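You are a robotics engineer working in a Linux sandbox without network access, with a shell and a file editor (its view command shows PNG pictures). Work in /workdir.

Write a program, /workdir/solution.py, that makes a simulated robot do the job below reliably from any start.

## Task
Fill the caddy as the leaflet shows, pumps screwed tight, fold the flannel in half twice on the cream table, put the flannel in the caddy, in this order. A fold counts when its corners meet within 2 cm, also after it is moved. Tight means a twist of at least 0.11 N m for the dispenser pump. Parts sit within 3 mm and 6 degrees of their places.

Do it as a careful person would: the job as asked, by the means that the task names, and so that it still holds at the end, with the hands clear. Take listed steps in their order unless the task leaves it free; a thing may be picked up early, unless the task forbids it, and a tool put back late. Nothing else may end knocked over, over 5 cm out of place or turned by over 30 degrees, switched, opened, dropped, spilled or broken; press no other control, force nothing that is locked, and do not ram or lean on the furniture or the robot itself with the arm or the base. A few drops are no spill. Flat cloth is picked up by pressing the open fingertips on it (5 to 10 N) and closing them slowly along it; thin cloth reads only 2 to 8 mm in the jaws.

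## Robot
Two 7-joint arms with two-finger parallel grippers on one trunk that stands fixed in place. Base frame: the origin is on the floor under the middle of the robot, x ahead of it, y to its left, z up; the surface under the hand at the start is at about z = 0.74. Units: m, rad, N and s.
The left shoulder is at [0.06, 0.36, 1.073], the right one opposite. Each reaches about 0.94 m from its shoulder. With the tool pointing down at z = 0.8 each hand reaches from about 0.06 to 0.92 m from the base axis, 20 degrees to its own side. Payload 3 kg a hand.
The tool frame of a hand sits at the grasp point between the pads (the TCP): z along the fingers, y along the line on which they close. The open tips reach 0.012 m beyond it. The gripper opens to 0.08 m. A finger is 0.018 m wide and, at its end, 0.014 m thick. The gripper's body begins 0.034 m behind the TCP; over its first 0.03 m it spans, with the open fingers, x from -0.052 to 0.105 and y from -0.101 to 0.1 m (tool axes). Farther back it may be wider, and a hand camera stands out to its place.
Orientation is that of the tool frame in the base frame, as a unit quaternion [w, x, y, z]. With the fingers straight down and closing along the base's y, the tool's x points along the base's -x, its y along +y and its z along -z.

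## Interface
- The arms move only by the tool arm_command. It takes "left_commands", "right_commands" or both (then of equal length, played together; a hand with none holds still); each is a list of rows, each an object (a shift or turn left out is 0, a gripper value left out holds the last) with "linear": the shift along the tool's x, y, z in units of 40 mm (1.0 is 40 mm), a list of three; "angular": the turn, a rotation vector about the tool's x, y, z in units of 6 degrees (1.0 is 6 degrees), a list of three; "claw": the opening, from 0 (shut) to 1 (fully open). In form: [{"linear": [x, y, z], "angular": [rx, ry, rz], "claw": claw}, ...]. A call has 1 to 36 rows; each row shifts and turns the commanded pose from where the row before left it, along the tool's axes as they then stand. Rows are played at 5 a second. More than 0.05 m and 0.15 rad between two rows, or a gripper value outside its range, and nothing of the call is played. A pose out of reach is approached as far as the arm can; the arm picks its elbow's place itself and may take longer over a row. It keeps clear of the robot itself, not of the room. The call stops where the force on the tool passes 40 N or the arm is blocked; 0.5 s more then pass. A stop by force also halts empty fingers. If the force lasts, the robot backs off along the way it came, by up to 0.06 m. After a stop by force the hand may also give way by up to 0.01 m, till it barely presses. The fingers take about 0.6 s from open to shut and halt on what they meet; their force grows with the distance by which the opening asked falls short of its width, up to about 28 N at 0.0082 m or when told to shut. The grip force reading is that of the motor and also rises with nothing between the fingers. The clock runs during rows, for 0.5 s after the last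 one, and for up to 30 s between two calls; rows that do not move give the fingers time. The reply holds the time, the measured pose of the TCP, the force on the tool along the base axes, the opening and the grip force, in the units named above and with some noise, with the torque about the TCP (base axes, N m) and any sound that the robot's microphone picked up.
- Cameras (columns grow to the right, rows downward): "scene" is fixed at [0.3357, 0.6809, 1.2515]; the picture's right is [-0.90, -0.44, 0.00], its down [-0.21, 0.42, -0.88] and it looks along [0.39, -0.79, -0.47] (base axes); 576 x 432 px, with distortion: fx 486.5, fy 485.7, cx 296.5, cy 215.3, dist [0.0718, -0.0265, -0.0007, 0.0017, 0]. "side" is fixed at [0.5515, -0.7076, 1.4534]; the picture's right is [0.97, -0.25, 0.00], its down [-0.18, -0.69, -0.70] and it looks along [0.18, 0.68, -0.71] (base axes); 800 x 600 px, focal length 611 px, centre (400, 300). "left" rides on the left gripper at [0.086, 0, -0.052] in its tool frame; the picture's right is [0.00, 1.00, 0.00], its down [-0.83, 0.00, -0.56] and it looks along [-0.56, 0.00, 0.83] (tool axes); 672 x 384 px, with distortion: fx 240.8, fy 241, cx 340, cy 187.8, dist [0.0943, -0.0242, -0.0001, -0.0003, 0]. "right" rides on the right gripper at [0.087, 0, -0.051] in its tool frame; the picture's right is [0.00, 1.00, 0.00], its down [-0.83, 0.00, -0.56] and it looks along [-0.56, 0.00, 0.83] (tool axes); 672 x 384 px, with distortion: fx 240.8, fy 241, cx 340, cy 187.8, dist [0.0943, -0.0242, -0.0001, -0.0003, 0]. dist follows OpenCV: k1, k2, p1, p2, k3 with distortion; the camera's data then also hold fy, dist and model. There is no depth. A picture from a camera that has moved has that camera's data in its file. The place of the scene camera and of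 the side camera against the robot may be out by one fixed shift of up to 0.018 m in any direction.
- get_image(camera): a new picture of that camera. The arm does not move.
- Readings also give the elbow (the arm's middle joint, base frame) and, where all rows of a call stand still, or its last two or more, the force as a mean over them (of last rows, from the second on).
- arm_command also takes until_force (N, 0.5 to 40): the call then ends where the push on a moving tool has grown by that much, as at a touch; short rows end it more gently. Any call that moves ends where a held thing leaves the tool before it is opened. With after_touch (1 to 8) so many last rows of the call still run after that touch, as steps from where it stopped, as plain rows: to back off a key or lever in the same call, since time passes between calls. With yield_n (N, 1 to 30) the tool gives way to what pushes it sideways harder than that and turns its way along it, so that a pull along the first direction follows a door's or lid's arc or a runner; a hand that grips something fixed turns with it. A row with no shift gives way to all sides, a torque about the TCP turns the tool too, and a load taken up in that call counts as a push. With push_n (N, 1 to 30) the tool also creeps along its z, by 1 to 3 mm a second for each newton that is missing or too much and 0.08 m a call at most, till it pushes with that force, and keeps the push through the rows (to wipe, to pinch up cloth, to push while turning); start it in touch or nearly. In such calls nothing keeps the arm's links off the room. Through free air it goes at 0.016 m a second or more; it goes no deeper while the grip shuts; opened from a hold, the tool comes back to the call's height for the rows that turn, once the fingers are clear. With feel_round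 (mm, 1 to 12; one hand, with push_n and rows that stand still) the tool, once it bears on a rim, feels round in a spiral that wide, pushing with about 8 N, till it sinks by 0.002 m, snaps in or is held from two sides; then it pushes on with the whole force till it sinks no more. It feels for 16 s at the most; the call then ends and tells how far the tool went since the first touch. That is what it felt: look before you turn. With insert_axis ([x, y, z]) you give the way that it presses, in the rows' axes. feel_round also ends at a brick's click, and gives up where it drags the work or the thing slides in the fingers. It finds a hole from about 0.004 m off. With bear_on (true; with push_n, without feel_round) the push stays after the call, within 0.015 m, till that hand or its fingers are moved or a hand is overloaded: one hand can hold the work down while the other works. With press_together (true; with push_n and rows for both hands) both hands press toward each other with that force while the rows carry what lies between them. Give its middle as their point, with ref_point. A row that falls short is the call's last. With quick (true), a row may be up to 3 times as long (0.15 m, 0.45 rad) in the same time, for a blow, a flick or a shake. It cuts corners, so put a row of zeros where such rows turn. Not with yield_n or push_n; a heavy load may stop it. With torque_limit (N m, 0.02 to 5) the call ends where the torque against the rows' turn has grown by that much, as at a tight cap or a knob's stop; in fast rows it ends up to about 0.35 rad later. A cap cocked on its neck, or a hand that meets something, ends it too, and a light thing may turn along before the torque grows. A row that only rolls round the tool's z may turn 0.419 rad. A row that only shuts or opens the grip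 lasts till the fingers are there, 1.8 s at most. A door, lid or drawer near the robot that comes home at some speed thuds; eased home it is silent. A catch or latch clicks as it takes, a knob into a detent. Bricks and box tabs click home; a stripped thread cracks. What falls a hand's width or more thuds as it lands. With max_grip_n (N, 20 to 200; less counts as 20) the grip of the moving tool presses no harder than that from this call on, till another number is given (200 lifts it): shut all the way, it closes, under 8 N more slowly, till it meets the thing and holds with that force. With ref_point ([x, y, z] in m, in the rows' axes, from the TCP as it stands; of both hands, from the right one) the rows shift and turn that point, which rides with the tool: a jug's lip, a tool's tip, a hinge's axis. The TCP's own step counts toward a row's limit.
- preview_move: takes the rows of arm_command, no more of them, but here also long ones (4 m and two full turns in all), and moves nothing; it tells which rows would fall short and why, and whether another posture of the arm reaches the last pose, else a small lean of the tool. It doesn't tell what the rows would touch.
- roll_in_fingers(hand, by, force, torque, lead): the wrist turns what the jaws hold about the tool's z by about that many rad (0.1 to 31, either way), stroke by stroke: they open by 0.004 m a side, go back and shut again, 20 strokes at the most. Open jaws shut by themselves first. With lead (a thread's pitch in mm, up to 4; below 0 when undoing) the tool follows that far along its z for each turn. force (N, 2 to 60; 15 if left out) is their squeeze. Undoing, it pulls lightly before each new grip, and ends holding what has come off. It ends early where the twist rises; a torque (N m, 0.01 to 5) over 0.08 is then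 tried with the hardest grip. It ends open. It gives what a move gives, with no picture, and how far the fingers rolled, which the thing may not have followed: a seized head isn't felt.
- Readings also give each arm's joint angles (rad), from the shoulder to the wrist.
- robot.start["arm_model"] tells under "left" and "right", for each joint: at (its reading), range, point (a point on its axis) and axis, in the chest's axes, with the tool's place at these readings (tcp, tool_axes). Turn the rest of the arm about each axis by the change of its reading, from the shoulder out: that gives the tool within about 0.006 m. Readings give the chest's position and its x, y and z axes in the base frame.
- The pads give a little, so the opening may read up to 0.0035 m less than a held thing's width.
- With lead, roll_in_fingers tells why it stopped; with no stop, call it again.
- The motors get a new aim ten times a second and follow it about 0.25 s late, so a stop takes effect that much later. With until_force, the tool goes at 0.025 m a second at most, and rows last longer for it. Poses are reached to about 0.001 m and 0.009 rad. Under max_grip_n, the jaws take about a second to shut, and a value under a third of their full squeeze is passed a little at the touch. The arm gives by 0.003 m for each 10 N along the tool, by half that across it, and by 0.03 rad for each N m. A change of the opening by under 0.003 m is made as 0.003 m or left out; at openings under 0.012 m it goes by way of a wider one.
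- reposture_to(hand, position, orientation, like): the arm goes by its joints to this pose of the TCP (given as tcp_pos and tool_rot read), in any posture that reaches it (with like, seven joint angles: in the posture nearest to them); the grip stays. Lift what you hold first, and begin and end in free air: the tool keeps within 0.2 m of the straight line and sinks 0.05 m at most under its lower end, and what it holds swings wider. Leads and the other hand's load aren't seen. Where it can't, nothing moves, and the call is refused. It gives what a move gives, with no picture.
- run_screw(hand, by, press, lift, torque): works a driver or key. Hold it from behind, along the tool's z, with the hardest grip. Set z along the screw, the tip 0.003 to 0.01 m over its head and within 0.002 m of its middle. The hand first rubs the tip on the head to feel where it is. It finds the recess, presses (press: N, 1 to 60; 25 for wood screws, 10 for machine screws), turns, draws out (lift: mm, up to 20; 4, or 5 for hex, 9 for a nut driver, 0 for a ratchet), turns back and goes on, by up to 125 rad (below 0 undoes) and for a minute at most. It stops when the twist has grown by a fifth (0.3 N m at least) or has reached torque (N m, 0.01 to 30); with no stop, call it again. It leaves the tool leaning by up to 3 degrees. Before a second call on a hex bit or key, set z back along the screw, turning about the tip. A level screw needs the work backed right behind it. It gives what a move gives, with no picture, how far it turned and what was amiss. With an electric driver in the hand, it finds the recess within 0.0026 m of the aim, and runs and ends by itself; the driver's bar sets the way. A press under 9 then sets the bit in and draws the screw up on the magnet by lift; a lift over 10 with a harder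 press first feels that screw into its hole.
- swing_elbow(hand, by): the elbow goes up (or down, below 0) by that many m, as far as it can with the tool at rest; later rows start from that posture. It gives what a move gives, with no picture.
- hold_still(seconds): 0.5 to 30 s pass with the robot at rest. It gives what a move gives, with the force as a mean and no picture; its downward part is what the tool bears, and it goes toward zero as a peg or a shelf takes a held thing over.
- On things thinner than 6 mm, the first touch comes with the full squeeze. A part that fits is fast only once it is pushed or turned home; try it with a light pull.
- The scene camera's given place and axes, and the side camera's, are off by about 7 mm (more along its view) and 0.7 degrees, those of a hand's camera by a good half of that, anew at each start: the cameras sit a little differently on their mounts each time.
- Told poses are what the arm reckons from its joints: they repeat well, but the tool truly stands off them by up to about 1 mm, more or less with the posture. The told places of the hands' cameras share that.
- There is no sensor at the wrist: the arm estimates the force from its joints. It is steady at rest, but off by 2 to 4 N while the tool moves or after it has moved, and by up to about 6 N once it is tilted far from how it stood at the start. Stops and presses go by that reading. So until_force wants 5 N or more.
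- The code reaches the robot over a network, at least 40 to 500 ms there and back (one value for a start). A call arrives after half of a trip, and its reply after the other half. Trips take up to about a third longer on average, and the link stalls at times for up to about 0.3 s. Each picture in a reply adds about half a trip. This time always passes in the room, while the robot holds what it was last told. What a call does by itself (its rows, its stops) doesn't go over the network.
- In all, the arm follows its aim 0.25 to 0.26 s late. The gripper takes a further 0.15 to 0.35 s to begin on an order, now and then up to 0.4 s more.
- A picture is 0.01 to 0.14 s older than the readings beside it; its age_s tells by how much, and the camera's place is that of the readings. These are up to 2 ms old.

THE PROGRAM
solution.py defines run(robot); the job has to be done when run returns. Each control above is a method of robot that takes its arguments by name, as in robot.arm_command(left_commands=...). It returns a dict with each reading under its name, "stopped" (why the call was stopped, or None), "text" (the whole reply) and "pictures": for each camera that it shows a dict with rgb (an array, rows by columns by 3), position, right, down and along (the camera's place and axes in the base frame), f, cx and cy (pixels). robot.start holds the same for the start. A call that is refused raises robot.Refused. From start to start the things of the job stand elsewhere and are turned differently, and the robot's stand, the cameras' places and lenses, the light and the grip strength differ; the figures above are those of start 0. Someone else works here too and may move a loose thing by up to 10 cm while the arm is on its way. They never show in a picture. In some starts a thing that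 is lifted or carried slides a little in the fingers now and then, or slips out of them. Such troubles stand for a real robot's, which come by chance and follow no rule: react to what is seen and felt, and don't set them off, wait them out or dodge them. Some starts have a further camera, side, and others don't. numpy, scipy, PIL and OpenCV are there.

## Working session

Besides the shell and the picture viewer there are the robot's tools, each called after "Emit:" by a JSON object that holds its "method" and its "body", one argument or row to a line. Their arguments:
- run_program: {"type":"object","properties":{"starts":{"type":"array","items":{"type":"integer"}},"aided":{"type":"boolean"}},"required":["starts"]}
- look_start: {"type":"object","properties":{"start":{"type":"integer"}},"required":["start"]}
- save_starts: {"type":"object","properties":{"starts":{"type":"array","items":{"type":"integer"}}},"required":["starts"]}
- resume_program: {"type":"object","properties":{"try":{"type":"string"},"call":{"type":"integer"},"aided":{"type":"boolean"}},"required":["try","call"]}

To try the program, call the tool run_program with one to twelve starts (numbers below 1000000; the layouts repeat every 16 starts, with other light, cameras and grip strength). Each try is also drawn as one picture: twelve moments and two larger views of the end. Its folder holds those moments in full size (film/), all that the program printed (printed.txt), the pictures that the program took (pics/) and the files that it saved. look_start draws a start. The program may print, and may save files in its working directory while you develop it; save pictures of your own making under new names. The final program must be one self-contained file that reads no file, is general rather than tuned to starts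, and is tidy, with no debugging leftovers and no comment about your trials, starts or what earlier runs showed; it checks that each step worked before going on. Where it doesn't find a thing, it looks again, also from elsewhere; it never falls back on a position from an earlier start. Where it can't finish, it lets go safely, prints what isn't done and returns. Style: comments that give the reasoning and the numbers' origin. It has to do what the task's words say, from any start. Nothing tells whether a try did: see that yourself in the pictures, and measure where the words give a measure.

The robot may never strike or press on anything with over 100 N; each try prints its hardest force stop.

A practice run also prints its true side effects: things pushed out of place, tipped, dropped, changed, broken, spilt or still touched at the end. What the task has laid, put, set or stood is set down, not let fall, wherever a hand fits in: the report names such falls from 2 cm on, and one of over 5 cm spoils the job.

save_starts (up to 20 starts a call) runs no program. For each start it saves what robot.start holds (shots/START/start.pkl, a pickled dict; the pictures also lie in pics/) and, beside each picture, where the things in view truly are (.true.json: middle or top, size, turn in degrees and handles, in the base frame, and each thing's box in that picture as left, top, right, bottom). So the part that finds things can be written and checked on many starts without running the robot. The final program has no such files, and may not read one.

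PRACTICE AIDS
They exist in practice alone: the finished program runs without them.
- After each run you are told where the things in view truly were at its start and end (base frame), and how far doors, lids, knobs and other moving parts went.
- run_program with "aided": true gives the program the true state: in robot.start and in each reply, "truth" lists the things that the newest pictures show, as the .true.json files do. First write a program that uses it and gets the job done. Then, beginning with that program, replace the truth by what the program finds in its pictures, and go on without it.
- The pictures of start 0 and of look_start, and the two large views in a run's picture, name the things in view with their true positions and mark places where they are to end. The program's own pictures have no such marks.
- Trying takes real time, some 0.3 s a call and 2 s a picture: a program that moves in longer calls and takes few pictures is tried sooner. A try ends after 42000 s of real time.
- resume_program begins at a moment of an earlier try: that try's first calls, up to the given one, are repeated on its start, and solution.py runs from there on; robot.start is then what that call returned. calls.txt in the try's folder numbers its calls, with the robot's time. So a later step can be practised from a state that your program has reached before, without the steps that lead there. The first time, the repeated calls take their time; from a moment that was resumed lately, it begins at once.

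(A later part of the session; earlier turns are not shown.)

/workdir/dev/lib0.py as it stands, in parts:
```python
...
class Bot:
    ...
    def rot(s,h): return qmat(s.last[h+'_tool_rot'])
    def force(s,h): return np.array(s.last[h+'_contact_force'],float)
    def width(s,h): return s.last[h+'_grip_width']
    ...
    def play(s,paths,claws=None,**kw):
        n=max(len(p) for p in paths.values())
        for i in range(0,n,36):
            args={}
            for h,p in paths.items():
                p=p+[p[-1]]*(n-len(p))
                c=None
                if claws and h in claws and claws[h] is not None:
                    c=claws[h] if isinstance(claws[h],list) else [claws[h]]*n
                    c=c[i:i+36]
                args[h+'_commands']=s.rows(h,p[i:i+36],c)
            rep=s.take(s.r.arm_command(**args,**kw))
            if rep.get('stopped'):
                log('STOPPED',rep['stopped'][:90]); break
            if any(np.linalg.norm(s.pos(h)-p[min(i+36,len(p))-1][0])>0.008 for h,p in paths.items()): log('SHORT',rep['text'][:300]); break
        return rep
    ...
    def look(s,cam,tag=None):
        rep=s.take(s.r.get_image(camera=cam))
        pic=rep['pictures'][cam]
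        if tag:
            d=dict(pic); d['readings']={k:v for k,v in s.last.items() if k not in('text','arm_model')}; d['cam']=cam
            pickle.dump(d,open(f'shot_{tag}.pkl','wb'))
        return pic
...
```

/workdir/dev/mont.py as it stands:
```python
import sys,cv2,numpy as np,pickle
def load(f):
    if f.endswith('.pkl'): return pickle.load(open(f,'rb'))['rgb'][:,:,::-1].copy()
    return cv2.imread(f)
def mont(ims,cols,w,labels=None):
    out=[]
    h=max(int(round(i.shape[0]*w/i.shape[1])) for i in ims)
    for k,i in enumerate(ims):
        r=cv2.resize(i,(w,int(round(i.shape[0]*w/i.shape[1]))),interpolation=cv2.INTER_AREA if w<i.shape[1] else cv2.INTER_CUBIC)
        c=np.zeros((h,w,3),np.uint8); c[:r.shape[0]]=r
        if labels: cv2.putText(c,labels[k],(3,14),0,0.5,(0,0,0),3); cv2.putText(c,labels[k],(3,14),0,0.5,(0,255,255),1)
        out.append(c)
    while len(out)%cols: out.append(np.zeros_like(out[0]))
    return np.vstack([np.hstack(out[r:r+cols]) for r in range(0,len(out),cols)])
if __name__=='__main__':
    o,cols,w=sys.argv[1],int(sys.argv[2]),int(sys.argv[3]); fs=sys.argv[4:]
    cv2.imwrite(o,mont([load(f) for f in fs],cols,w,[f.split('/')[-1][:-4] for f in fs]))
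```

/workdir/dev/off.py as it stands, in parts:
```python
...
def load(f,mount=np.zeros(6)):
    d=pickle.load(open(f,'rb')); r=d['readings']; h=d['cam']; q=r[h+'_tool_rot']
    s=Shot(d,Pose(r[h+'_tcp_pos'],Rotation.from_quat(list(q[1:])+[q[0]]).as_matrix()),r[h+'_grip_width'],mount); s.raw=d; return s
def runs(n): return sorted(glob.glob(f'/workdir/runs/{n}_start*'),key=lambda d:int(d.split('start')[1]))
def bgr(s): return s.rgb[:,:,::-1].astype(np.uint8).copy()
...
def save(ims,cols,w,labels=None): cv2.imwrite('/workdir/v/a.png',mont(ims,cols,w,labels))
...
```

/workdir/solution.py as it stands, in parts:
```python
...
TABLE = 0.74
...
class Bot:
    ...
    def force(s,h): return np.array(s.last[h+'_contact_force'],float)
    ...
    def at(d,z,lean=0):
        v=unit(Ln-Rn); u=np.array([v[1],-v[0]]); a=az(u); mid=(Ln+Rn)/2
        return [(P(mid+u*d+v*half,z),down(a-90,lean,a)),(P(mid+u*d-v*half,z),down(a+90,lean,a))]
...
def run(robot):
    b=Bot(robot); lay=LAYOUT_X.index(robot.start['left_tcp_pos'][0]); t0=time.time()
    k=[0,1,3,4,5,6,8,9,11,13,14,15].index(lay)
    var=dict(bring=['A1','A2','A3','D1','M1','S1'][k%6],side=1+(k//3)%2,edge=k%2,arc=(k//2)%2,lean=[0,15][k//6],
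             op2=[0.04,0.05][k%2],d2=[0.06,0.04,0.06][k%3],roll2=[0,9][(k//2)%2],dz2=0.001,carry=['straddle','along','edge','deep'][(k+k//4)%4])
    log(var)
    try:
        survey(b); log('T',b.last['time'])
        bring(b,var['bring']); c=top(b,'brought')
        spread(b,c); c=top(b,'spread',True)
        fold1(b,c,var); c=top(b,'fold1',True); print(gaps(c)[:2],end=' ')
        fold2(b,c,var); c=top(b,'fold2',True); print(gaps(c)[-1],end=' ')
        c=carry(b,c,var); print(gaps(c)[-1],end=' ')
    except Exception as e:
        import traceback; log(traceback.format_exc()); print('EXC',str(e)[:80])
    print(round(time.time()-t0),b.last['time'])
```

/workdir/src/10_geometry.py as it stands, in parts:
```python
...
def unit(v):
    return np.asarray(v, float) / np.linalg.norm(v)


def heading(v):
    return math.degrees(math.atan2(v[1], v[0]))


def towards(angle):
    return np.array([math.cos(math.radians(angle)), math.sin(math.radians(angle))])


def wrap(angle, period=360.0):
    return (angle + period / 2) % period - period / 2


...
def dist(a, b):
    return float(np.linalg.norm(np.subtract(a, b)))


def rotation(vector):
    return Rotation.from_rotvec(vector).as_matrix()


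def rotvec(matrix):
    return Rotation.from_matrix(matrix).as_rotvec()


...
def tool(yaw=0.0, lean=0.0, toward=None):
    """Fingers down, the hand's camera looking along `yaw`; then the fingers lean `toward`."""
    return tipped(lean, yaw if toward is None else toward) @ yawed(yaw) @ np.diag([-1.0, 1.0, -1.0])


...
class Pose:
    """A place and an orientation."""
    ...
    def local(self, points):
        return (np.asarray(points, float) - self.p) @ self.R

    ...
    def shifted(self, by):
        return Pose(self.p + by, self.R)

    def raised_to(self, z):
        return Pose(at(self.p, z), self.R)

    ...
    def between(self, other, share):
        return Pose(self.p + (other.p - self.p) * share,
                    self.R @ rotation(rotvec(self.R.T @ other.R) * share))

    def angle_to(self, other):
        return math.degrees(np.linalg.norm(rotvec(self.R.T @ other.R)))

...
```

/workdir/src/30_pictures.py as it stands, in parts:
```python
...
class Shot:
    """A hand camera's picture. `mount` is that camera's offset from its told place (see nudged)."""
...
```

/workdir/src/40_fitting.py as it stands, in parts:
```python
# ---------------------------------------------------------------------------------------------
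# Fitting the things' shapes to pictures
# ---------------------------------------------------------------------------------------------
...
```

View /workdir/v/a.png

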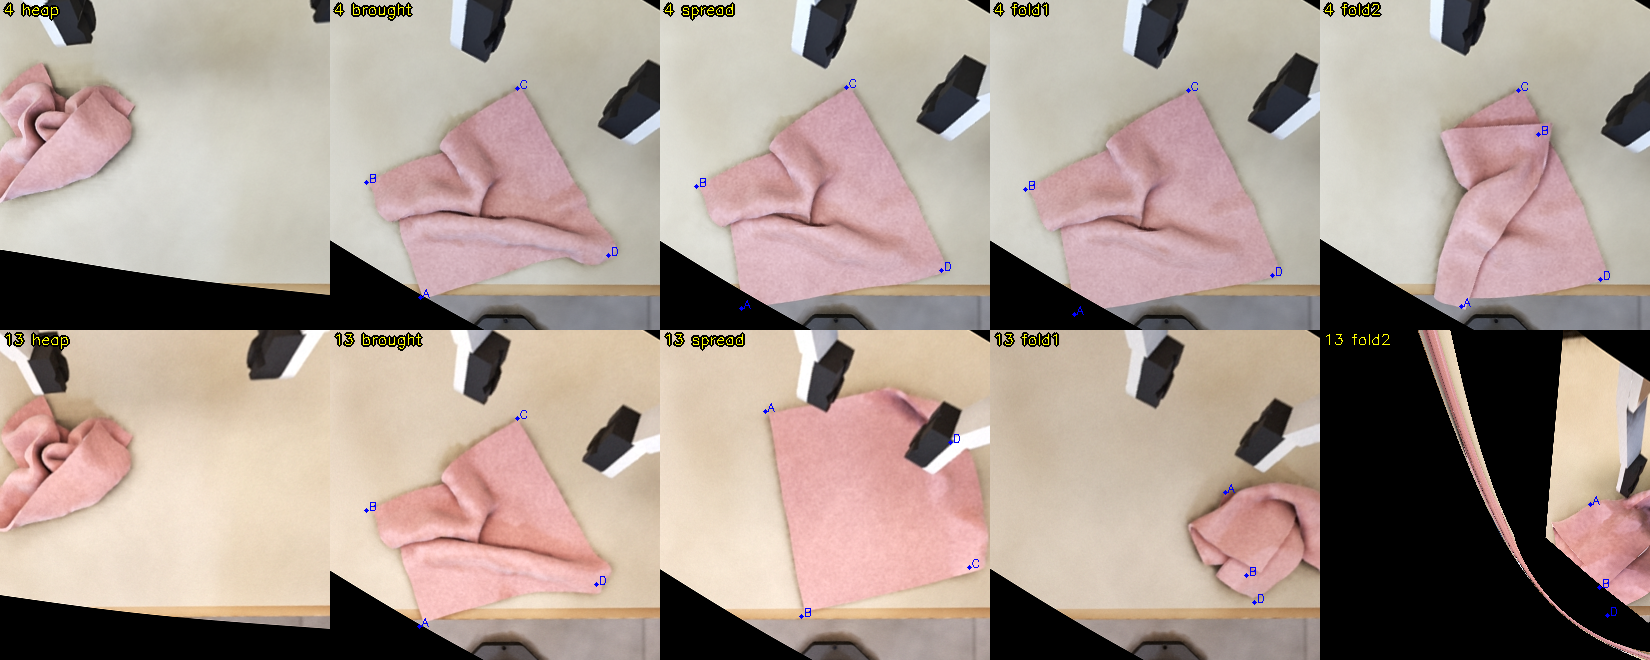

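```bash
cd /workdir; cat > src/50_motion.py <<'E'
# ---------------------------------------------------------------------------------------------
# Moving the arms
# ---------------------------------------------------------------------------------------------
WIDE = 0.08                          # the gripper's full opening
TIP = 0.012                          # how far the fingertips reach beyond the TCP
ROW_SHIFT, ROW_TURN = 0.048, 8.0     # just under a row's limits of 0.05 m and 0.15 rad
EYE, EYE_AXIS = np.array([0.086, 0.0, -0.052]), unit([-0.56, 0.0, 0.83])
EYE_TILT = 34.0                      # the angle between the camera's axis and the fingers


class Trouble(Exception):
    """A step can't be completed."""


def viewpoint(target, yaw, tilt, distance, roll=0.0):
    """The hand's pose that has its camera look at the target along `yaw`, `tilt` off the vertical."""
    R = tool(yaw, tilt - EYE_TILT)
    sight = R @ EYE_AXIS
    R = rotation(sight * math.radians(roll)) @ R
    return Pose(target - distance * sight - R @ EYE, R)


class Hand:
    """One arm with its gripper and camera, as last read."""

    def __init__(self, arms, name):
        self.arms, self.name = arms, name
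        start = arms.robot.start
        self.shoulder = np.add(start['chest position'], start['arm_model'][name]['point'][1])
        self.mount = np.zeros(6)
        self.read(start)

    def read(self, reply):
        w, x, y, z = reply[self.name + '_tool_rot']
        self.pose = Pose(reply[self.name + '_tcp_pos'], Rotation.from_quat([x, y, z, w]).as_matrix())
        self.aim = self.pose
        self.width = reply[self.name + '_grip_width']
        self.force = np.array(reply[self.name + '_contact_force'])

    def outward(self, p):
        return heading(np.subtract(p[:2], self.shoulder[:2]))

    def stretch(self, pose):
        """From shoulder to wrist. By arm_model the wrist is 0.207 behind the TCP and 0.088 aside."""
        z = pose.R[:, 2]
        arm = pose.p - 0.207 * z - self.shoulder
        return math.hypot(arm @ z, np.linalg.norm(arm - (arm @ z) * z) - 0.088)

    def twist(self, pose):
        """The hand's yaw against the arm, which is what the last joint has to give."""
        z = pose.R[:, 2]
        upright = rotation(np.cross(z, -UP) / np.sinc(math.acos(np.clip(-z[2], -1, 1)) / math.pi)) @ pose.R
        return wrap(heading(-upright[:, 0]) - self.outward(pose.p))

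    def reaches(self, pose):
        # The elbow's stop leaves 0.70 m to the wrist. The last joint gives 119 degrees toward the
        # arm's own side and 209 the other way.
        inward = self.twist(pose) * -np.sign(self.shoulder[1])
        return self.stretch(pose) < 0.697 and -108 < inward < 150

    def leaning(self, p, yaw, toward=None, least=0.0):
        """The pose at p with the least lean that is within the arm's reach."""
        toward = self.outward(p) if toward is None else toward
        for lean in np.arange(least, 60.0, 2.0):
            pose = Pose(p, tool(yaw, lean, toward))
            if self.stretch(pose) < 0.695:
                break
        return pose

    def move(self, *poses, **options):
        return self.arms.move({self: poses}, **options)

    def grip(self, opening):
        self.arms.grip([self], opening)

    def look(self):
        picture = self.arms.robot.get_image(camera=self.name)['pictures'][self.name]
        return Shot(picture, self.pose, self.width, self.mount)


class Arms:
    """Turns poses into rows of arm_command and keeps the readings."""

    def __init__(self, robot):
        self.robot, self.stopped = robot, None
        self.left, self.right = self.hands = Hand(self, 'left'), Hand(self, 'right')

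    def call(self, control, **arguments):
        reply = getattr(self.robot, control)(**arguments)
        self.stopped = reply.get('stopped')
        for hand in self.hands:
            hand.read(reply)
        return reply

    def play(self, paths, openings, pressing=False, **options):
        """Play one pose and one opening (or None) a row for each hand. Tells whether they arrived.

        Rows count from the commanded pose. In free air that is the measured one; a hand that
        is `pressing` stands off it by what the arm gives, so its aim is remembered.
        """
        for first in range(0, len(openings), 36):
            commands = {}
            for hand, path in paths.items():
                rows, before = [], hand.aim
                for pose, opening in zip(path[first:first + 36], openings[first:first + 36]):
                    row = {'linear': (before.local(pose.p) / 0.04).tolist(),
                           'angular': (rotvec(before.R.T @ pose.R) / math.radians(6)).tolist()}
                    rows.append(row if opening is None else {**row, 'claw': float(np.clip(opening / WIDE, 0, 1))})
                    before = pose
                commands[hand.name + '_commands'] = rows
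            ends = {hand: path[:first + 36][-1] for hand, path in paths.items()}
            self.call('arm_command', **commands, **options)
            if self.stopped or any(dist(hand.pose.p, end.p) > 0.009 or hand.pose.angle_to(end) > 5
                                   for hand, end in ends.items()):
                return False
            for hand, end in ends.items():
                hand.aim = end if pressing else hand.pose
        return True

    def move(self, routes, speed=0.24, opening=None, settle=0, **options):
        """Go straight from pose to pose, all hands in step."""
        paths = {hand: [hand.aim] for hand in routes}
        for stage in zip(*routes.values()):
            legs = [(hand, path[-1], pose) for (hand, path), pose in zip(paths.items(), stage)]
            count = math.ceil(max(max(dist(a.p, b.p) / min(speed / 5, ROW_SHIFT), a.angle_to(b) / ROW_TURN, 1e-6)
                                  for _, a, b in legs))
            for hand, a, b in legs:
                paths[hand] += [a.between(b, k / count) for k in range(1, count + 1)]
        paths = {hand: path[1:] + path[-1:] * settle for hand, path in paths.items()}
        return self.play(paths, [opening] * len(next(iter(paths.values()))), **options)

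    def grip(self, hands, opening):
        aims = [hand.aim for hand in hands]
        self.play({hand: [hand.aim] for hand in hands}, [opening])
        if not self.stopped:
            for hand, aim in zip(hands, aims):
                hand.aim = aim
E
cat > dev/spy.py <<'E'
# ---- dev harness: logs calls, saves pictures, keeps truth
import pickle, time, traceback
_log=open('log.txt','w')
np.set_printoptions(precision=4,suppress=True,linewidth=200)
def log(*a): print(*a,file=_log,flush=True)
class Spy:
    def __init__(s,robot):
        s.r=robot; s.start=robot.start; s.Refused=robot.Refused; s.last=dict(robot.start); s.truth=robot.start.get('truth'); s.n=0; s.tag=None; s.k=0; s.calls=open('rows.txt','w')
    def __getattr__(s,name):
        f=getattr(s.r,name)
        def g(**kw):
            s.k+=1
            try: rep=f(**kw)
            except s.Refused as e: log('REFUSED',name,str(e)[:200]); raise
            s.last.update({k:v for k,v in rep.items() if k!='pictures'})
            if rep.get('truth'): s.truth=rep['truth']
            if name=='get_image':
                cam=kw['camera']; d=dict(rep['pictures'][cam]); d['readings']={k:v for k,v in s.last.items() if k not in('text','arm_model')}; d['cam']=cam
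                d['rgb']=np.asarray(d['rgb']).astype(np.uint8); s.n+=1
                tag=s.tag or '%03d'%s.n; s.tag=None
                pickle.dump(d,open(f'shot_{tag}.pkl','wb')); log(f'#{s.k} shot',tag,cam)
            elif name!='preview_move':
                l=s.last; ex=[x for x in rep['text'].split('\n') if x and not x.startswith(('left_','right_','chest','time','truth'))]
                hs=[h for h in('left','right') if h+'_commands' in kw or kw.get('hand')==h]
                print(f"#{s.k} t={l['time']:.1f} {name[:4]}",*[f"{h[0]}{len(kw.get(h+'_commands',[]))} p={l[h+'_tcp_pos']} F={l[h+'_contact_force']} w={l[h+'_grip_width']} g={l[h+'_gripper_force']} j={l[h+'_joint angles']}" for h in hs],' '.join(ex)[:300],file=s.calls,flush=True)
                if ex: log(f"#{s.k} t={l['time']:.1f}",' '.join(ex)[:170])
            return rep
        return g
    def things(s):
        t=s.truth or []
        return t['things'] if isinstance(t,dict) and 'things' in t else t
    def thing(s,name): return [t for t in s.things() if t['name']==name and 'centre' in t]
    def cloth(s,tag=''):
        t=s.thing('flannel')
        if t:
            if tag: log(tag,'cloth',t[0]['own_corners'],'open',t[0]['lies_open'],'top',t[0]['top_z'],f"#{s.k} t={s.last['time']}")
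            return np.array(t[0]['own_corners'])
LAYOUT_X=[0.673,0.5391,0.5452,0.6507,0.5985,0.6015,0.5872,0.5061,0.6139,0.6183,0.6348,0.5665,0.5005,0.6411,0.6867,0.562]
E
grep -h -o "^STOPPED.*" runs/007*/log.txt | cut -c1-120 | sed 's/row [0-9]*//' | sort | uniq -c; python3 - <<'E'
exec(open('/workdir/dev/off.py').read())
ims=[];lab=[]
for s,t in [(0,'p_l'),(0,'half_l'),(0,'near_l'),(0,'q_l'),(13,'p_l'),(4,'p_l')]:
    ims.append(bgr(load(f'/workdir/runs/007_start{s}/shot_{t}.pkl'))); lab.append(f'{s} {t}')
save(ims,3,560,lab)
for k in range(16):
    T={t['name']:t for t in (lambda d:d['things'] if isinstance(d,dict) else d)(__import__('json').load(open(glob.glob(f'/workdir/shots/{k}/pics/000_scene.true.json')[0]))) if 'centre' in t}
    print(k,[(n[:6],t['centre'][:2],t.get('yaw')) for n,t in T.items() if n in('caddy','soap bar','hand wash bottle','hand lotion bottle','pump holder')])
E
```

```text
      1 STOPPED stopped in  (left hand): the arm was blocked (arm near the other arm); the commanded
      3 STOPPED stopped in  (left hand): the arm was blocked (arm near the other arm); the commanded 
      3 STOPPED stopped in  (left hand): the arm was blocked (hand on the other arm); the commanded p
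      2 STOPPED stopped in  (left hand): the force on the tool changed by as much as was asked; the 
      1 STOPPED stopped in  (left hand): the held thing left the tool; the commanded pose is now the
      2 STOPPED stopped in  (left hand): the held thing left the tool; the commanded pose is now the 
      4 STOPPED stopped in  (right hand): the force on the tool changed by as much as was asked; the 
      2 STOPPED stopped in  (right hand): the force on the tool passed its limit at 40 N (the readin
      2 STOPPED stopped in  (right hand): the held thing left the tool; the commanded pose is now the
0 [('caddy', [0.823, -0.261], -95.0), ('hand w', [0.597, -0.214], -89.0), ('hand l', [0.65, -0.313], -86.0), ('soap b', [0.634, -0.119], -3.0), ('pump h', [0.648, -0.416], -90.0)]
1 [('caddy', [0.837, -0.288], -62.0), ('hand w', [0.614, -0.2], -79.0), ('hand l', [0.643, -0.324], -70.0), ('soap b', [0.639, -0.087], 14.0), ('pump h', [0.631, -0.434], -101.0)]
2 [('caddy', [0.829, -0.226], -111.0), ('hand w', [0.649, -0.221], -93.0), ('hand l', [0.616, -0.29], -80.0), ('soap b', [0.667, -0.001], 22.0), ('pump h', [0.653, -0.473], -111.0)]
3 [('caddy', [0.831, -0.213], -93.0), ('hand w', [0.656, -0.208], -117.0), ('hand l', [0.664, -0.309], -105.0), ('soap b', [0.654, -0.003], 16.0), ('pump h', [0.664, -0.479], -122.0)]
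4 [('caddy', [0.851, -0.329], -92.0), ('hand w', [0.633, -0.181], -79.0), ('hand l', [0.636, -0.295], -102.0), ('soap b', [0.705, -0.157], 8.0), ('pump h', [0.636, -0.457], -108.0)]
5 [('caddy', [0.816, -0.211], -87.0), ('hand w', [0.613, -0.192], -92.0), ('hand l', [0.647, -0.305], -75.0), ('soap b', [0.597, -0.13], 3.0), ('pump h', [0.667, -0.43], -122.0)]
6 [('caddy', [0.826, -0.237], -108.0), ('hand w', [0.612, -0.203], -68.0), ('hand l', [0.608, -0.318], -85.0), ('soap b', [0.604, -0.095], 28.0), ('pump h', [0.723, -0.502], -97.0)]
7 [('caddy', [0.822, -0.213], -98.0), ('hand w', [0.655, -0.182], -87.0), ('hand l', [0.608, -0.307], -91.0), ('soap b', [0.636, -0.024], 32.0), ('pump h', [0.632, -0.433], -98.0)]
8 [('caddy', [0.852, -0.306], -106.0), ('hand w', [0.65, -0.189], -106.0), ('hand l', [0.673, -0.277], -104.0), ('soap b', [0.721, -0.101], 0.0), ('pump h', [0.662, -0.48], -90.0)]
9 [('caddy', [0.839, -0.325], -75.0), ('hand w', [0.636, -0.204], -79.0), ('hand l', [0.614, -0.285], -64.0), ('soap b', [0.719, -0.009], -9.0), ('pump h', [0.634, -0.393], -90.0)]
10 [('caddy', [0.791, -0.174], -97.0), ('hand w', [0.631, -0.204], -83.0), ('hand l', [0.622, -0.326], -71.0), ('soap b', [0.634, -0.068], -27.0), ('pump h', [0.625, -0.435], -103.0)]
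11 [('caddy', [0.851, -0.273], -112.0), ('hand w', [0.655, -0.184], -67.0), ('hand l', [0.64, -0.303], -53.0), ('soap b', [0.637, -0.066], -25.0), ('pump h', [0.654, -0.469], -91.0)]
12 [('caddy', [0.841, -0.214], -118.0), ('hand w', [0.636, -0.197], -74.0), ('hand l', [0.634, -0.278], -70.0), ('soap b', [0.641, -0.035], 1.0)]
13 [('caddy', [0.829, -0.294], -82.0), ('hand w', [0.643, -0.195], -90.0), ('hand l', [0.628, -0.305], -67.0), ('soap b', [0.726, -0.001], 16.0), ('pump h', [0.652, -0.421], -72.0)]
14 [('caddy', [0.838, -0.345], -111.0), ('hand w', [0.703, -0.111], -72.0), ('hand l', [0.608, -0.301], -120.0), ('soap b', [0.622, -0.224], 29.0), ('pump h', [0.608, -0.411], -93.0)]
15 [('caddy', [0.847, -0.291], -93.0), ('hand w', [0.724, -0.109], -74.0), ('hand l', [0.659, -0.299], -98.0), ('soap b', [0.721, -0.028], -17.0), ('pump h', [0.661, -0.411], -74.0)]
```

View /workdir/v/a.png

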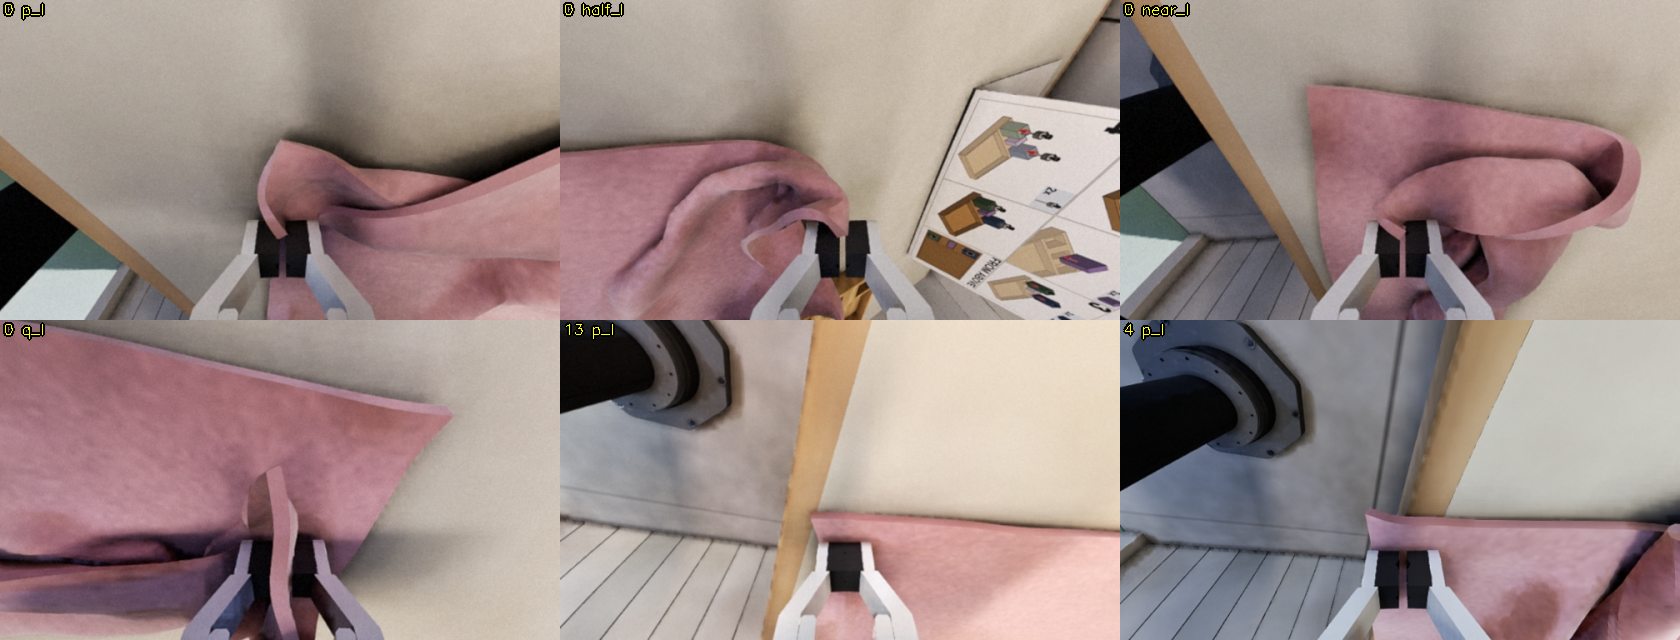

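```bash
cd /workdir; cat > dev/e7.py <<'E'
YC=0.11
def look(S,h,tag): S.tag=tag; return h.look()
def park(A): return Pose([0.5,-0.3,1.03],tool(30))
def over(S,A,tag,xy=(0.66,0.11)):
    L,R=A.hands
    A.move({L:[L.pose.raised_to(max(L.pose.p[2],0.86)),Pose(at(xy,1.02),tool(0))],R:[R.pose.raised_to(max(R.pose.p[2],0.9)),park(A)]},opening=None,settle=1)
    L.grip(WIDE); look(S,L,tag); return S.cloth(tag)
def jaw(xy,z,inward,side,lean=0):
    # closing axis along `inward`; side=+1: yaw = inward-90
    return Pose(at(xy,z),tool(inward-90*side,lean,inward))
def tipz(op,lean,under):
    return TABLE+under+TIP*math.cos(math.radians(lean))-op/2*math.sin(math.radians(lean))
def pinch(S,A,spots,V,under=0.0015,tag=None):
    """spots: hand -> (hem point, inward heading, side)"""
    op=V['op']; routes={}; paths={}; n=max(4,round(op/0.007))
    for h,(p,a,side) in spots.items():
        u=towards(a); c=p+u*(V['outer']+op/2)
        z0=TABLE+TIP+under if not V['lean'] else TABLE+TIP*math.cos(math.radians(V['lean']))+(op/2+0.004)*math.sin(math.radians(V['lean']))-0.001
        d=jaw(c,z0,a,side,V['lean']); routes[h]=[d.raised_to(0.83),d.raised_to(z0+0.015)]
        e=jaw(c+u*V['anchor']*(op/2-0.003),TABLE+TIP+under,a,side,V['lean'])
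        paths[h]=(d,e)
    A.move({h:r[:1] for h,r in routes.items()},opening=op,settle=1)
    if tag:
        for h in spots: look(S,h,tag+'h'+h.name[0])
    A.move({h:r[1:] for h,r in routes.items()},settle=1)
    A.move({h:[p[0]] for h,p in paths.items()},speed=0.04,settle=1,pressing=True); f=[h.force[2] for h in spots]
    ok=A.play({h:[d.between(e,min(1,k/n)) for k in range(1,n+3)] for h,(d,e) in paths.items()},[op*max(0,1-k/n) for k in range(1,n+3)],pressing=True)
    if not ok: A.grip(list(spots),0)
    f2=[h.force[2] for h in spots]; w=[h.width for h in spots]
    A.move({h:[h.aim.shifted([0,0,0.03])] for h in spots},speed=0.08)
    log('pinch',V,'F',f,f2,'w',w,[h.width for h in spots]); 
    if tag:
        for h in spots: look(S,h,tag+'p'+h.name[0])
    return all(h.width>0.002 for h in spots)
def release(S,A,inward,op,anchor):
    n=max(3,round(op/0.009))
    A.play({h:[h.aim.shifted(at(-towards(a)*anchor*op/2*k/n,0)) for k in list(range(1,n+1))+[n,n]] for h,a in inward.items()},[0.006+op*k/n for k in list(range(1,n+1))+[n,n]])
V1=[dict(op=0.04,outer=0.008,anchor=0,lean=0),dict(op=0.032,outer=0.008,anchor=1,lean=0),dict(op=0.035,outer=-0.003,anchor=1,lean=7),
    dict(op=0.045,outer=-0.003,anchor=0,lean=6),dict(op=0.04,outer=0.003,anchor=1,lean=3),dict(op=0.04,outer=0.014,anchor=0,lean=0)]
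RL=[dict(z=0.016,lean=0,anchor=1,op=None),dict(z=0.010,lean=0,anchor=1,op=None),dict(z=0.020,lean=20,anchor=0,op=0.025)]
def bring(S,A,k):
    L=A.left; d=Pose([0.706,0.373,0.7535],tool(-50))
    A.move({L:[d.raised_to(0.83),d.raised_to(0.768)],A.right:[A.right.pose.raised_to(1.03),park(A)]},opening=0.04,settle=1)
    L.move(d,speed=0.04,settle=1,pressing=True)
    if not A.play({L:[d.shifted([0,0,1e-5*i]) for i in range(8)]},[0.04*max(0,1-i/6) for i in range(1,9)],pressing=True): L.grip(0)
    log('bring w',L.width)
    L.move(*[Pose([x,y,0.765],tool(a)) for x,y,a in((0.68,0.39,-30),(0.645,0.32,30),(0.645,0.2,80),(0.665,0.0,100))],speed=0.15)
    if k%3==0: L.move(L.pose.raised_to(0.758)); L.grip(0.05)
    if k%3==1: L.move(L.pose.raised_to(0.7555),speed=0.04,pressing=True); release(S,A,{L:0},0.065,0)
    if k%3==2: L.grip(0.06)
def take(S,A,c,V,tag):
    for V in (V,V1[0],V1[5]):
        c=S.cloth(); l,r=c[0,:2],c[3,:2]; v=unit(l-r); a=heading(v)-90; ins=min(0.025,(dist(l,r)-0.222)/2)
        log('hem',dist(l,r),a)
        if ins<0.008: ins=0.008
        if pinch(S,A,{A.left:(l-v*ins,a,1),A.right:(r+v*ins,a,-1)},V,tag=tag): return V,min(dist(l,r)/2-ins+0.002,0.118)
        A.move({h:[h.pose.raised_to(0.766)] for h in A.hands},speed=0.1); release(S,A,{h:a for h in A.hands},0.04,1); A.move({h:[h.pose.raised_to(0.83)] for h in A.hands})
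    raise Trouble('no pinch')
def pair(A,x,z,half,lean=0,y=YC,a=0):
    out={}
    for h,s in((A.left,1),(A.right,-1)):
        p=at(np.array([x,y])+towards(a+90)*s*half,z); q=Pose(p,tool(a-90*s,lean,a))
        out[h]=q if h.stretch(q)<0.695 else h.leaning(p,a-90*s,least=lean)
    return out
def go2(A,*stages,**kw): return A.move({h:[s[h] for s in stages] for h in A.hands},**kw)
def spread(S,A,V,Rl):
    V,half=take(S,A,None,V,'a'); depth=V['op']+V['outer']; ztd=0.755+0.277-depth
    go2(A,{h:h.pose.raised_to(0.88) for h in A.hands},pair(A,0.66,ztd+0.04,half),pair(A,0.86,ztd+0.025,half,35),speed=0.15,settle=2); S.cloth('hang')
    xe=0.60+depth
    go2(A,pair(A,0.85,ztd-0.01,half,35),pair(A,xe+0.03,0.785,half,Rl['lean']),pair(A,xe,0.746+Rl['z'],half,Rl['lean']),speed=0.12,settle=1); S.cloth('laid'); log('tcp',A.left.pose.p,A.right.pose.p,'depth',depth)
    look(S,A.left,'laid')
    release(S,A,{h:0 for h in A.hands},Rl['op'] or V['op'],Rl['anchor']); S.cloth('opened')
def fold1(S,A,V,Rl):
    V,half=take(S,A,None,V,'b'); depth=V['op']+V['outer']; ztd=0.755+0.277-depth
    go2(A,{h:h.pose.raised_to(0.86) for h in A.hands},pair(A,0.68,0.95,half),pair(A,0.61,ztd+0.035,half),speed=0.15,settle=3); S.cloth('hang2')
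    go2(A,pair(A,0.62,ztd-0.005,half),pair(A,0.785,ztd-0.16,half,24),pair(A,0.72,0.81,half,Rl['lean']),speed=0.12,settle=1); c=S.cloth('half')
    look(S,A.left,'halfl'); look(S,A.right,'halfr')
    def goal(c,z,back=0):
        l,r=c[1,:2],c[2,:2]; a=heading(l-r)-90; m=(l+r)/2+towards(a)*(depth-0.012+back)
        return pair(A,m[0],z,half,Rl['lean'],m[1],a),a
    g,a=goal(c,0.785,0.015); go2(A,g,speed=0.08,settle=1); c=S.cloth('near'); look(S,A.left,'nearl'); look(S,A.right,'nearr')
    g,a=goal(c,0.752+Rl['z']); go2(A,g,speed=0.06,settle=1); S.cloth('placed'); log('tcp',A.left.pose.p,A.right.pose.p,'depth',depth)
    release(S,A,{h:a for h in A.hands},Rl['op'] or V['op'],Rl['anchor']); S.cloth('opened')
V2=[dict(op=0.045,outer=-0.004,anchor=1,lean=11,d=0.05),dict(op=0.06,outer=-0.004,anchor=1,lean=8,d=0.03),dict(op=0.06,outer=0.008,anchor=0,lean=0,d=0.05),
    dict(op=0.045,outer=-0.004,anchor=0,lean=11,d=0.03),dict(op=0.06,outer=-0.004,anchor=1,lean=8,d=0.06),dict(op=0.036,outer=-0.004,anchor=1,lean=14,d=0.018)]
def fold2(S,A,k):
    L=A.left
    for V in (V2[k%6],V2[(k+1+k//6)%6],V2[(k+3)%6]):
        c=S.cloth(); l,r=c[:2,:2].mean(0),c[2:,:2].mean(0); v=unit(l-r); a=heading(-v); u=towards(a+90)
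        l=l+v*max((c[:2,:2]-l)@v)
        pinch(S,A,{L:(l+u*V['d'],a,-1)},V,under=0.004,tag='c'); 
        depth=V['op']+V['outer']; g=L.pose.xy.copy(); L.move(Pose(at(g-v*0.015,0.82),tool(a+90)),speed=0.1); c=S.cloth('lift2'); log('w',L.width)
        if min(c[:2,2])>0.765 and L.width>0.002: break
        L.move(Pose(at(g,0.768),tool(a+90)),speed=0.1); release(S,A,{L:a},0.04,1); L.move(L.pose.raised_to(0.83))
    e=r+u*V['d']+v*(depth-0.014); mid=(g+e)/2; rad=dist(g,e)/2
    L.move(*[Pose(at(mid+v*rad*math.cos(t),0.77+0.85*rad*math.sin(t)),tool(a+90)) for t in np.radians([55,90,120,150])],speed=0.1,settle=1); c=S.cloth('arc2'); look(S,L,'arc2')
    e=c[2:,:2].mean(0)+u*V['d']+v*(depth-0.014)
    L.move(Pose(at(e,0.778),tool(a+90)),speed=0.06,settle=1); S.cloth('placed2'); look(S,L,'placed2'); log('tcp',L.pose.p,'depth',depth)
    release(S,A,{L:a+180},0.04,1); S.cloth('opened2')
def carry(S,A,k):
    L,R=A.hands; c=S.cloth(); kk=c[:,:2].mean(0); m=np.array(S.thing('flannel')[0]['centre'][:2]); d=unit(m-kk); a=heading(d); mode=k%4
    A.move({L:[Pose([0.55,0.35,1.03],tool(0))],R:[Pose(at(kk,0.95),tool(a))]})
    if mode==0: pinch(S,A,{R:(kk+0.026*d-towards(a+90)*0.039,a+90,1)},dict(op=0.078,outer=0,anchor=0,lean=0),under=-0.001,tag='d')
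    if mode==1: pinch(S,A,{R:(kk+0.018*d-towards(a+90)*0.035,a+90,1)},dict(op=0.07,outer=0,anchor=0,lean=0),under=-0.001,tag='d')
    if mode==2: pinch(S,A,{R:(kk+0.03*towards(a-45),a+45,1)},dict(op=0.065,outer=-0.008,anchor=1,lean=15),under=0.008,tag='d')
    if mode==3: pinch(S,A,{R:(kk+0.065*towards(a-45),a+45,1)},dict(op=0.078,outer=-0.008,anchor=1,lean=13),under=0.008,tag='d')
    R.move(R.pose.shifted(at(d*0.04,0.06)),R.pose.shifted(at(d*0.05,0.17)),speed=0.1,settle=2); S.cloth('carried'); look(S,R,'carried'); look(S,L,'carriedl')
    p=R.pose; e=d if mode<3 else towards(a+45)
    R.move(p.shifted(at(e*0.04,-0.06)),p.shifted(at(-e*0.03,-0.15)),Pose(at(p.xy-e*0.05,0.774),p.R),speed=0.08,settle=1); S.cloth('laid3')
    release(S,A,{R:heading(e)},0.05,0 if mode<2 else 1); S.cloth('opened3')
def gaps(c): return np.round(sorted(np.linalg.norm((c[i]-c[j])[:2])*1000 for i in range(4) for j in range(i))).astype(int).tolist()
def run(robot):
    S=Spy(robot); A=Arms(S); lay=LAYOUT_X.index(robot.start['left_tcp_pos'][0]); t0=time.time()
    k=[0,1,2,4,5,6,8,9,11,13,14,15].index(lay); V=V1[k%6]; Rl=RL[(k+k//6)%3]; log(k,V,Rl)
    try:
        bring(S,A,k//2); over(S,A,'brought')
        spread(S,A,V,Rl); c=over(S,A,'spread'); print(gaps(c)[:4],end=' ')
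        fold1(S,A,V,Rl); c=over(S,A,'fold1'); print(gaps(c)[:2],end=' ')
        fold2(S,A,k); c=over(S,A,'fold2',(0.66,0.05)); print(gaps(c)[-1],end=' ')
        carry(S,A,k); c=over(S,A,'end',(0.66,0.05)); print(gaps(c)[-1],end=' ')
    except Exception as e:
        log(traceback.format_exc()); print('EXC',str(e)[:80])
    print(round(time.time()-t0),S.last['time'])
E
cat > dev/fake.py <<'E'
# dry run of solution.py against a kinematic stub
import sys,pickle,json,os,numpy as np
from scipy.spatial.transform import Rotation as Ro
os.makedirs('/tmp/fake',exist_ok=True); os.chdir('/tmp/fake')
k=int(sys.argv[1]) if len(sys.argv)>1 else 0
class F:
    class Refused(Exception): pass
    def __init__(s):
        s.start=pickle.load(open(f'/workdir/shots/{k}/start.pkl','rb')); t=json.load(open(f'/workdir/shots/{k}/pics/000_scene.true.json')); s.start['truth']=t
        for x in (t['things'] if isinstance(t,dict) else t):
            if x['name']=='flannel': x['own_corners']=[[.62,.25,.743],[.89,.25,.743],[.89,-.02,.743],[.62,-.02,.743]]
        s.s={a:b for a,b in s.start.items() if a!='pictures'}; s.s['text']=''
    def arm_command(s,**kw):
        for h in('left','right'):
            rows=kw.get(h+'_commands')
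            if not rows: continue
            assert len(rows)<=36
            q=s.s[h+'_tool_rot']; R=Ro.from_quat(list(q[1:])+[q[0]]).as_matrix(); p=np.array(s.s[h+'_tcp_pos'])
            for r in rows:
                l=np.array(r.get('linear',[0,0,0]))*.04; a=np.radians(np.array(r.get('angular',[0,0,0]))*6); assert np.linalg.norm(l)<=.05 and np.linalg.norm(a)<=.15
                p=p+R@l; R=R@Ro.from_rotvec(a).as_matrix()
                if 'claw' in r: s.s[h+'_grip_width']=max(r['claw']*.08,.004)
            q=Ro.from_matrix(R).as_quat(); s.s[h+'_tool_rot']=[q[3],*q[:3]]; s.s[h+'_tcp_pos']=p.round(4).tolist(); n=len(rows)
        s.s['time']+=n*.2+.8
        return dict(s.s)
    def get_image(s,camera): return {'pictures':{camera:s.start['pictures'][camera]},'text':''}
g={}; exec(compile(open('/workdir/solution.py').read(),'solution.py','exec'),g); g['run'](F())
E
cat src/0* src/1* src/2* src/3* src/5* dev/spy.py dev/e7.py > solution.py; python3 dev/fake.py 0; tail -30 /tmp/fake/log.txt | cut -c1-200
```

```text
[270, 270, 270, 270] [270, 270] 382 382 1 154.8000000000001
lift2 cloth [[0.62, 0.25, 0.743], [0.89, 0.25, 0.743], [0.89, -0.02, 0.743], [0.62, -0.02, 0.743]] open 0.31 top 0.798 #54 t=85.00000000000003
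w 0.004
#59 shot chl left
pinch {'op': 0.06, 'outer': -0.004, 'anchor': 1, 'lean': 8, 'd': 0.03} F [np.float64(0.0)] [np.float64(0.0)] w [0.004] [0.004]
#64 shot cpl left
lift2 cloth [[0.62, 0.25, 0.743], [0.89, 0.25, 0.743], [0.89, -0.02, 0.743], [0.62, -0.02, 0.743]] open 0.31 top 0.798 #65 t=99.00000000000006
w 0.004
#70 shot chl left
pinch {'op': 0.045, 'outer': -0.004, 'anchor': 0, 'lean': 11, 'd': 0.03} F [np.float64(0.0)] [np.float64(0.0)] w [0.004] [0.004]
#75 shot cpl left
lift2 cloth [[0.62, 0.25, 0.743], [0.89, 0.25, 0.743], [0.89, -0.02, 0.743], [0.62, -0.02, 0.743]] open 0.31 top 0.798 #76 t=112.6000000000001
w 0.004
arc2 cloth [[0.62, 0.25, 0.743], [0.89, 0.25, 0.743], [0.89, -0.02, 0.743], [0.62, -0.02, 0.743]] open 0.31 top 0.798 #80 t=121.0000000000001
#81 shot arc2 left
placed2 cloth [[0.62, 0.25, 0.743], [0.89, 0.25, 0.743], [0.89, -0.02, 0.743], [0.62, -0.02, 0.743]] open 0.31 top 0.798 #82 t=122.8000000000001
#83 shot placed2 left
tcp [0.785 0.007 0.778] depth 0.040999999999999995
opened2 cloth [[0.62, 0.25, 0.743], [0.89, 0.25, 0.743], [0.89, -0.02, 0.743], [0.62, -0.02, 0.743]] open 0.31 top 0.798 #84 t=124.8000000000001
#87 shot fold2 left
fold2 cloth [[0.62, 0.25, 0.743], [0.89, 0.25, 0.743], [0.89, -0.02, 0.743], [0.62, -0.02, 0.743]] open 0.31 top 0.798 #87 t=128.2000000000001
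#90 shot dhr right
pinch {'op': 0.078, 'outer': 0, 'anchor': 0, 'lean': 0} F [np.float64(0.0)] [np.float64(0.0)] w [0.004] [0.004]
#95 shot dpr right
carried cloth [[0.62, 0.25, 0.743], [0.89, 0.25, 0.743], [0.89, -0.02, 0.743], [0.62, -0.02, 0.743]] open 0.31 top 0.798 #96 t=143.4000000000001
#97 shot carried right
#98 shot carriedl left
laid3 cloth [[0.62, 0.25, 0.743], [0.89, 0.25, 0.743], [0.89, -0.02, 0.743], [0.62, -0.02, 0.743]] open 0.31 top 0.798 #99 t=147.60000000000008
opened3 cloth [[0.62, 0.25, 0.743], [0.89, 0.25, 0.743], [0.89, -0.02, 0.743], [0.62, -0.02, 0.743]] open 0.31 top 0.798 #100 t=150.00000000000009
#103 shot end left
end cloth [[0.62, 0.25, 0.743], [0.89, 0.25, 0.743], [0.89, -0.02, 0.743], [0.62, -0.02, 0.743]] open 0.31 top 0.798 #103 t=154.8000000000001
```

```bash
cd /workdir; cat >> dev/spy.py <<'E'
def variant(robot,layouts):
    import os,re
    lay=LAYOUT_X.index(robot.start['left_tcp_pos'][0]); log('cwd',os.getcwd())
    base=layouts.index(lay)
    for rep in range(12):
        try: os.mkdir(f'/tmp/variant_{BATCH}_{lay}_{rep}'); return base+len(layouts)*rep
        except FileExistsError: pass
        except Exception as e: log('novariant',e); break
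    return base+len(layouts)*np.random.randint(12//len(layouts))
E
sed -i 's/k=\[0,1,2,4,5,6,8,9,11,13,14,15\].index(lay);/k=variant(robot,[0,4,5,8]); print("k",k,end=" ");/; 1i BATCH=8' dev/e7.py
cat src/0* src/1* src/2* src/3* src/5* dev/spy.py dev/e7.py > solution.py; python3 dev/fake.py 0; rm -rf /tmp/variant_*
```

```text
k 0 [270, 270, 270, 270] [270, 270] 382 382 1 154.8000000000001
```

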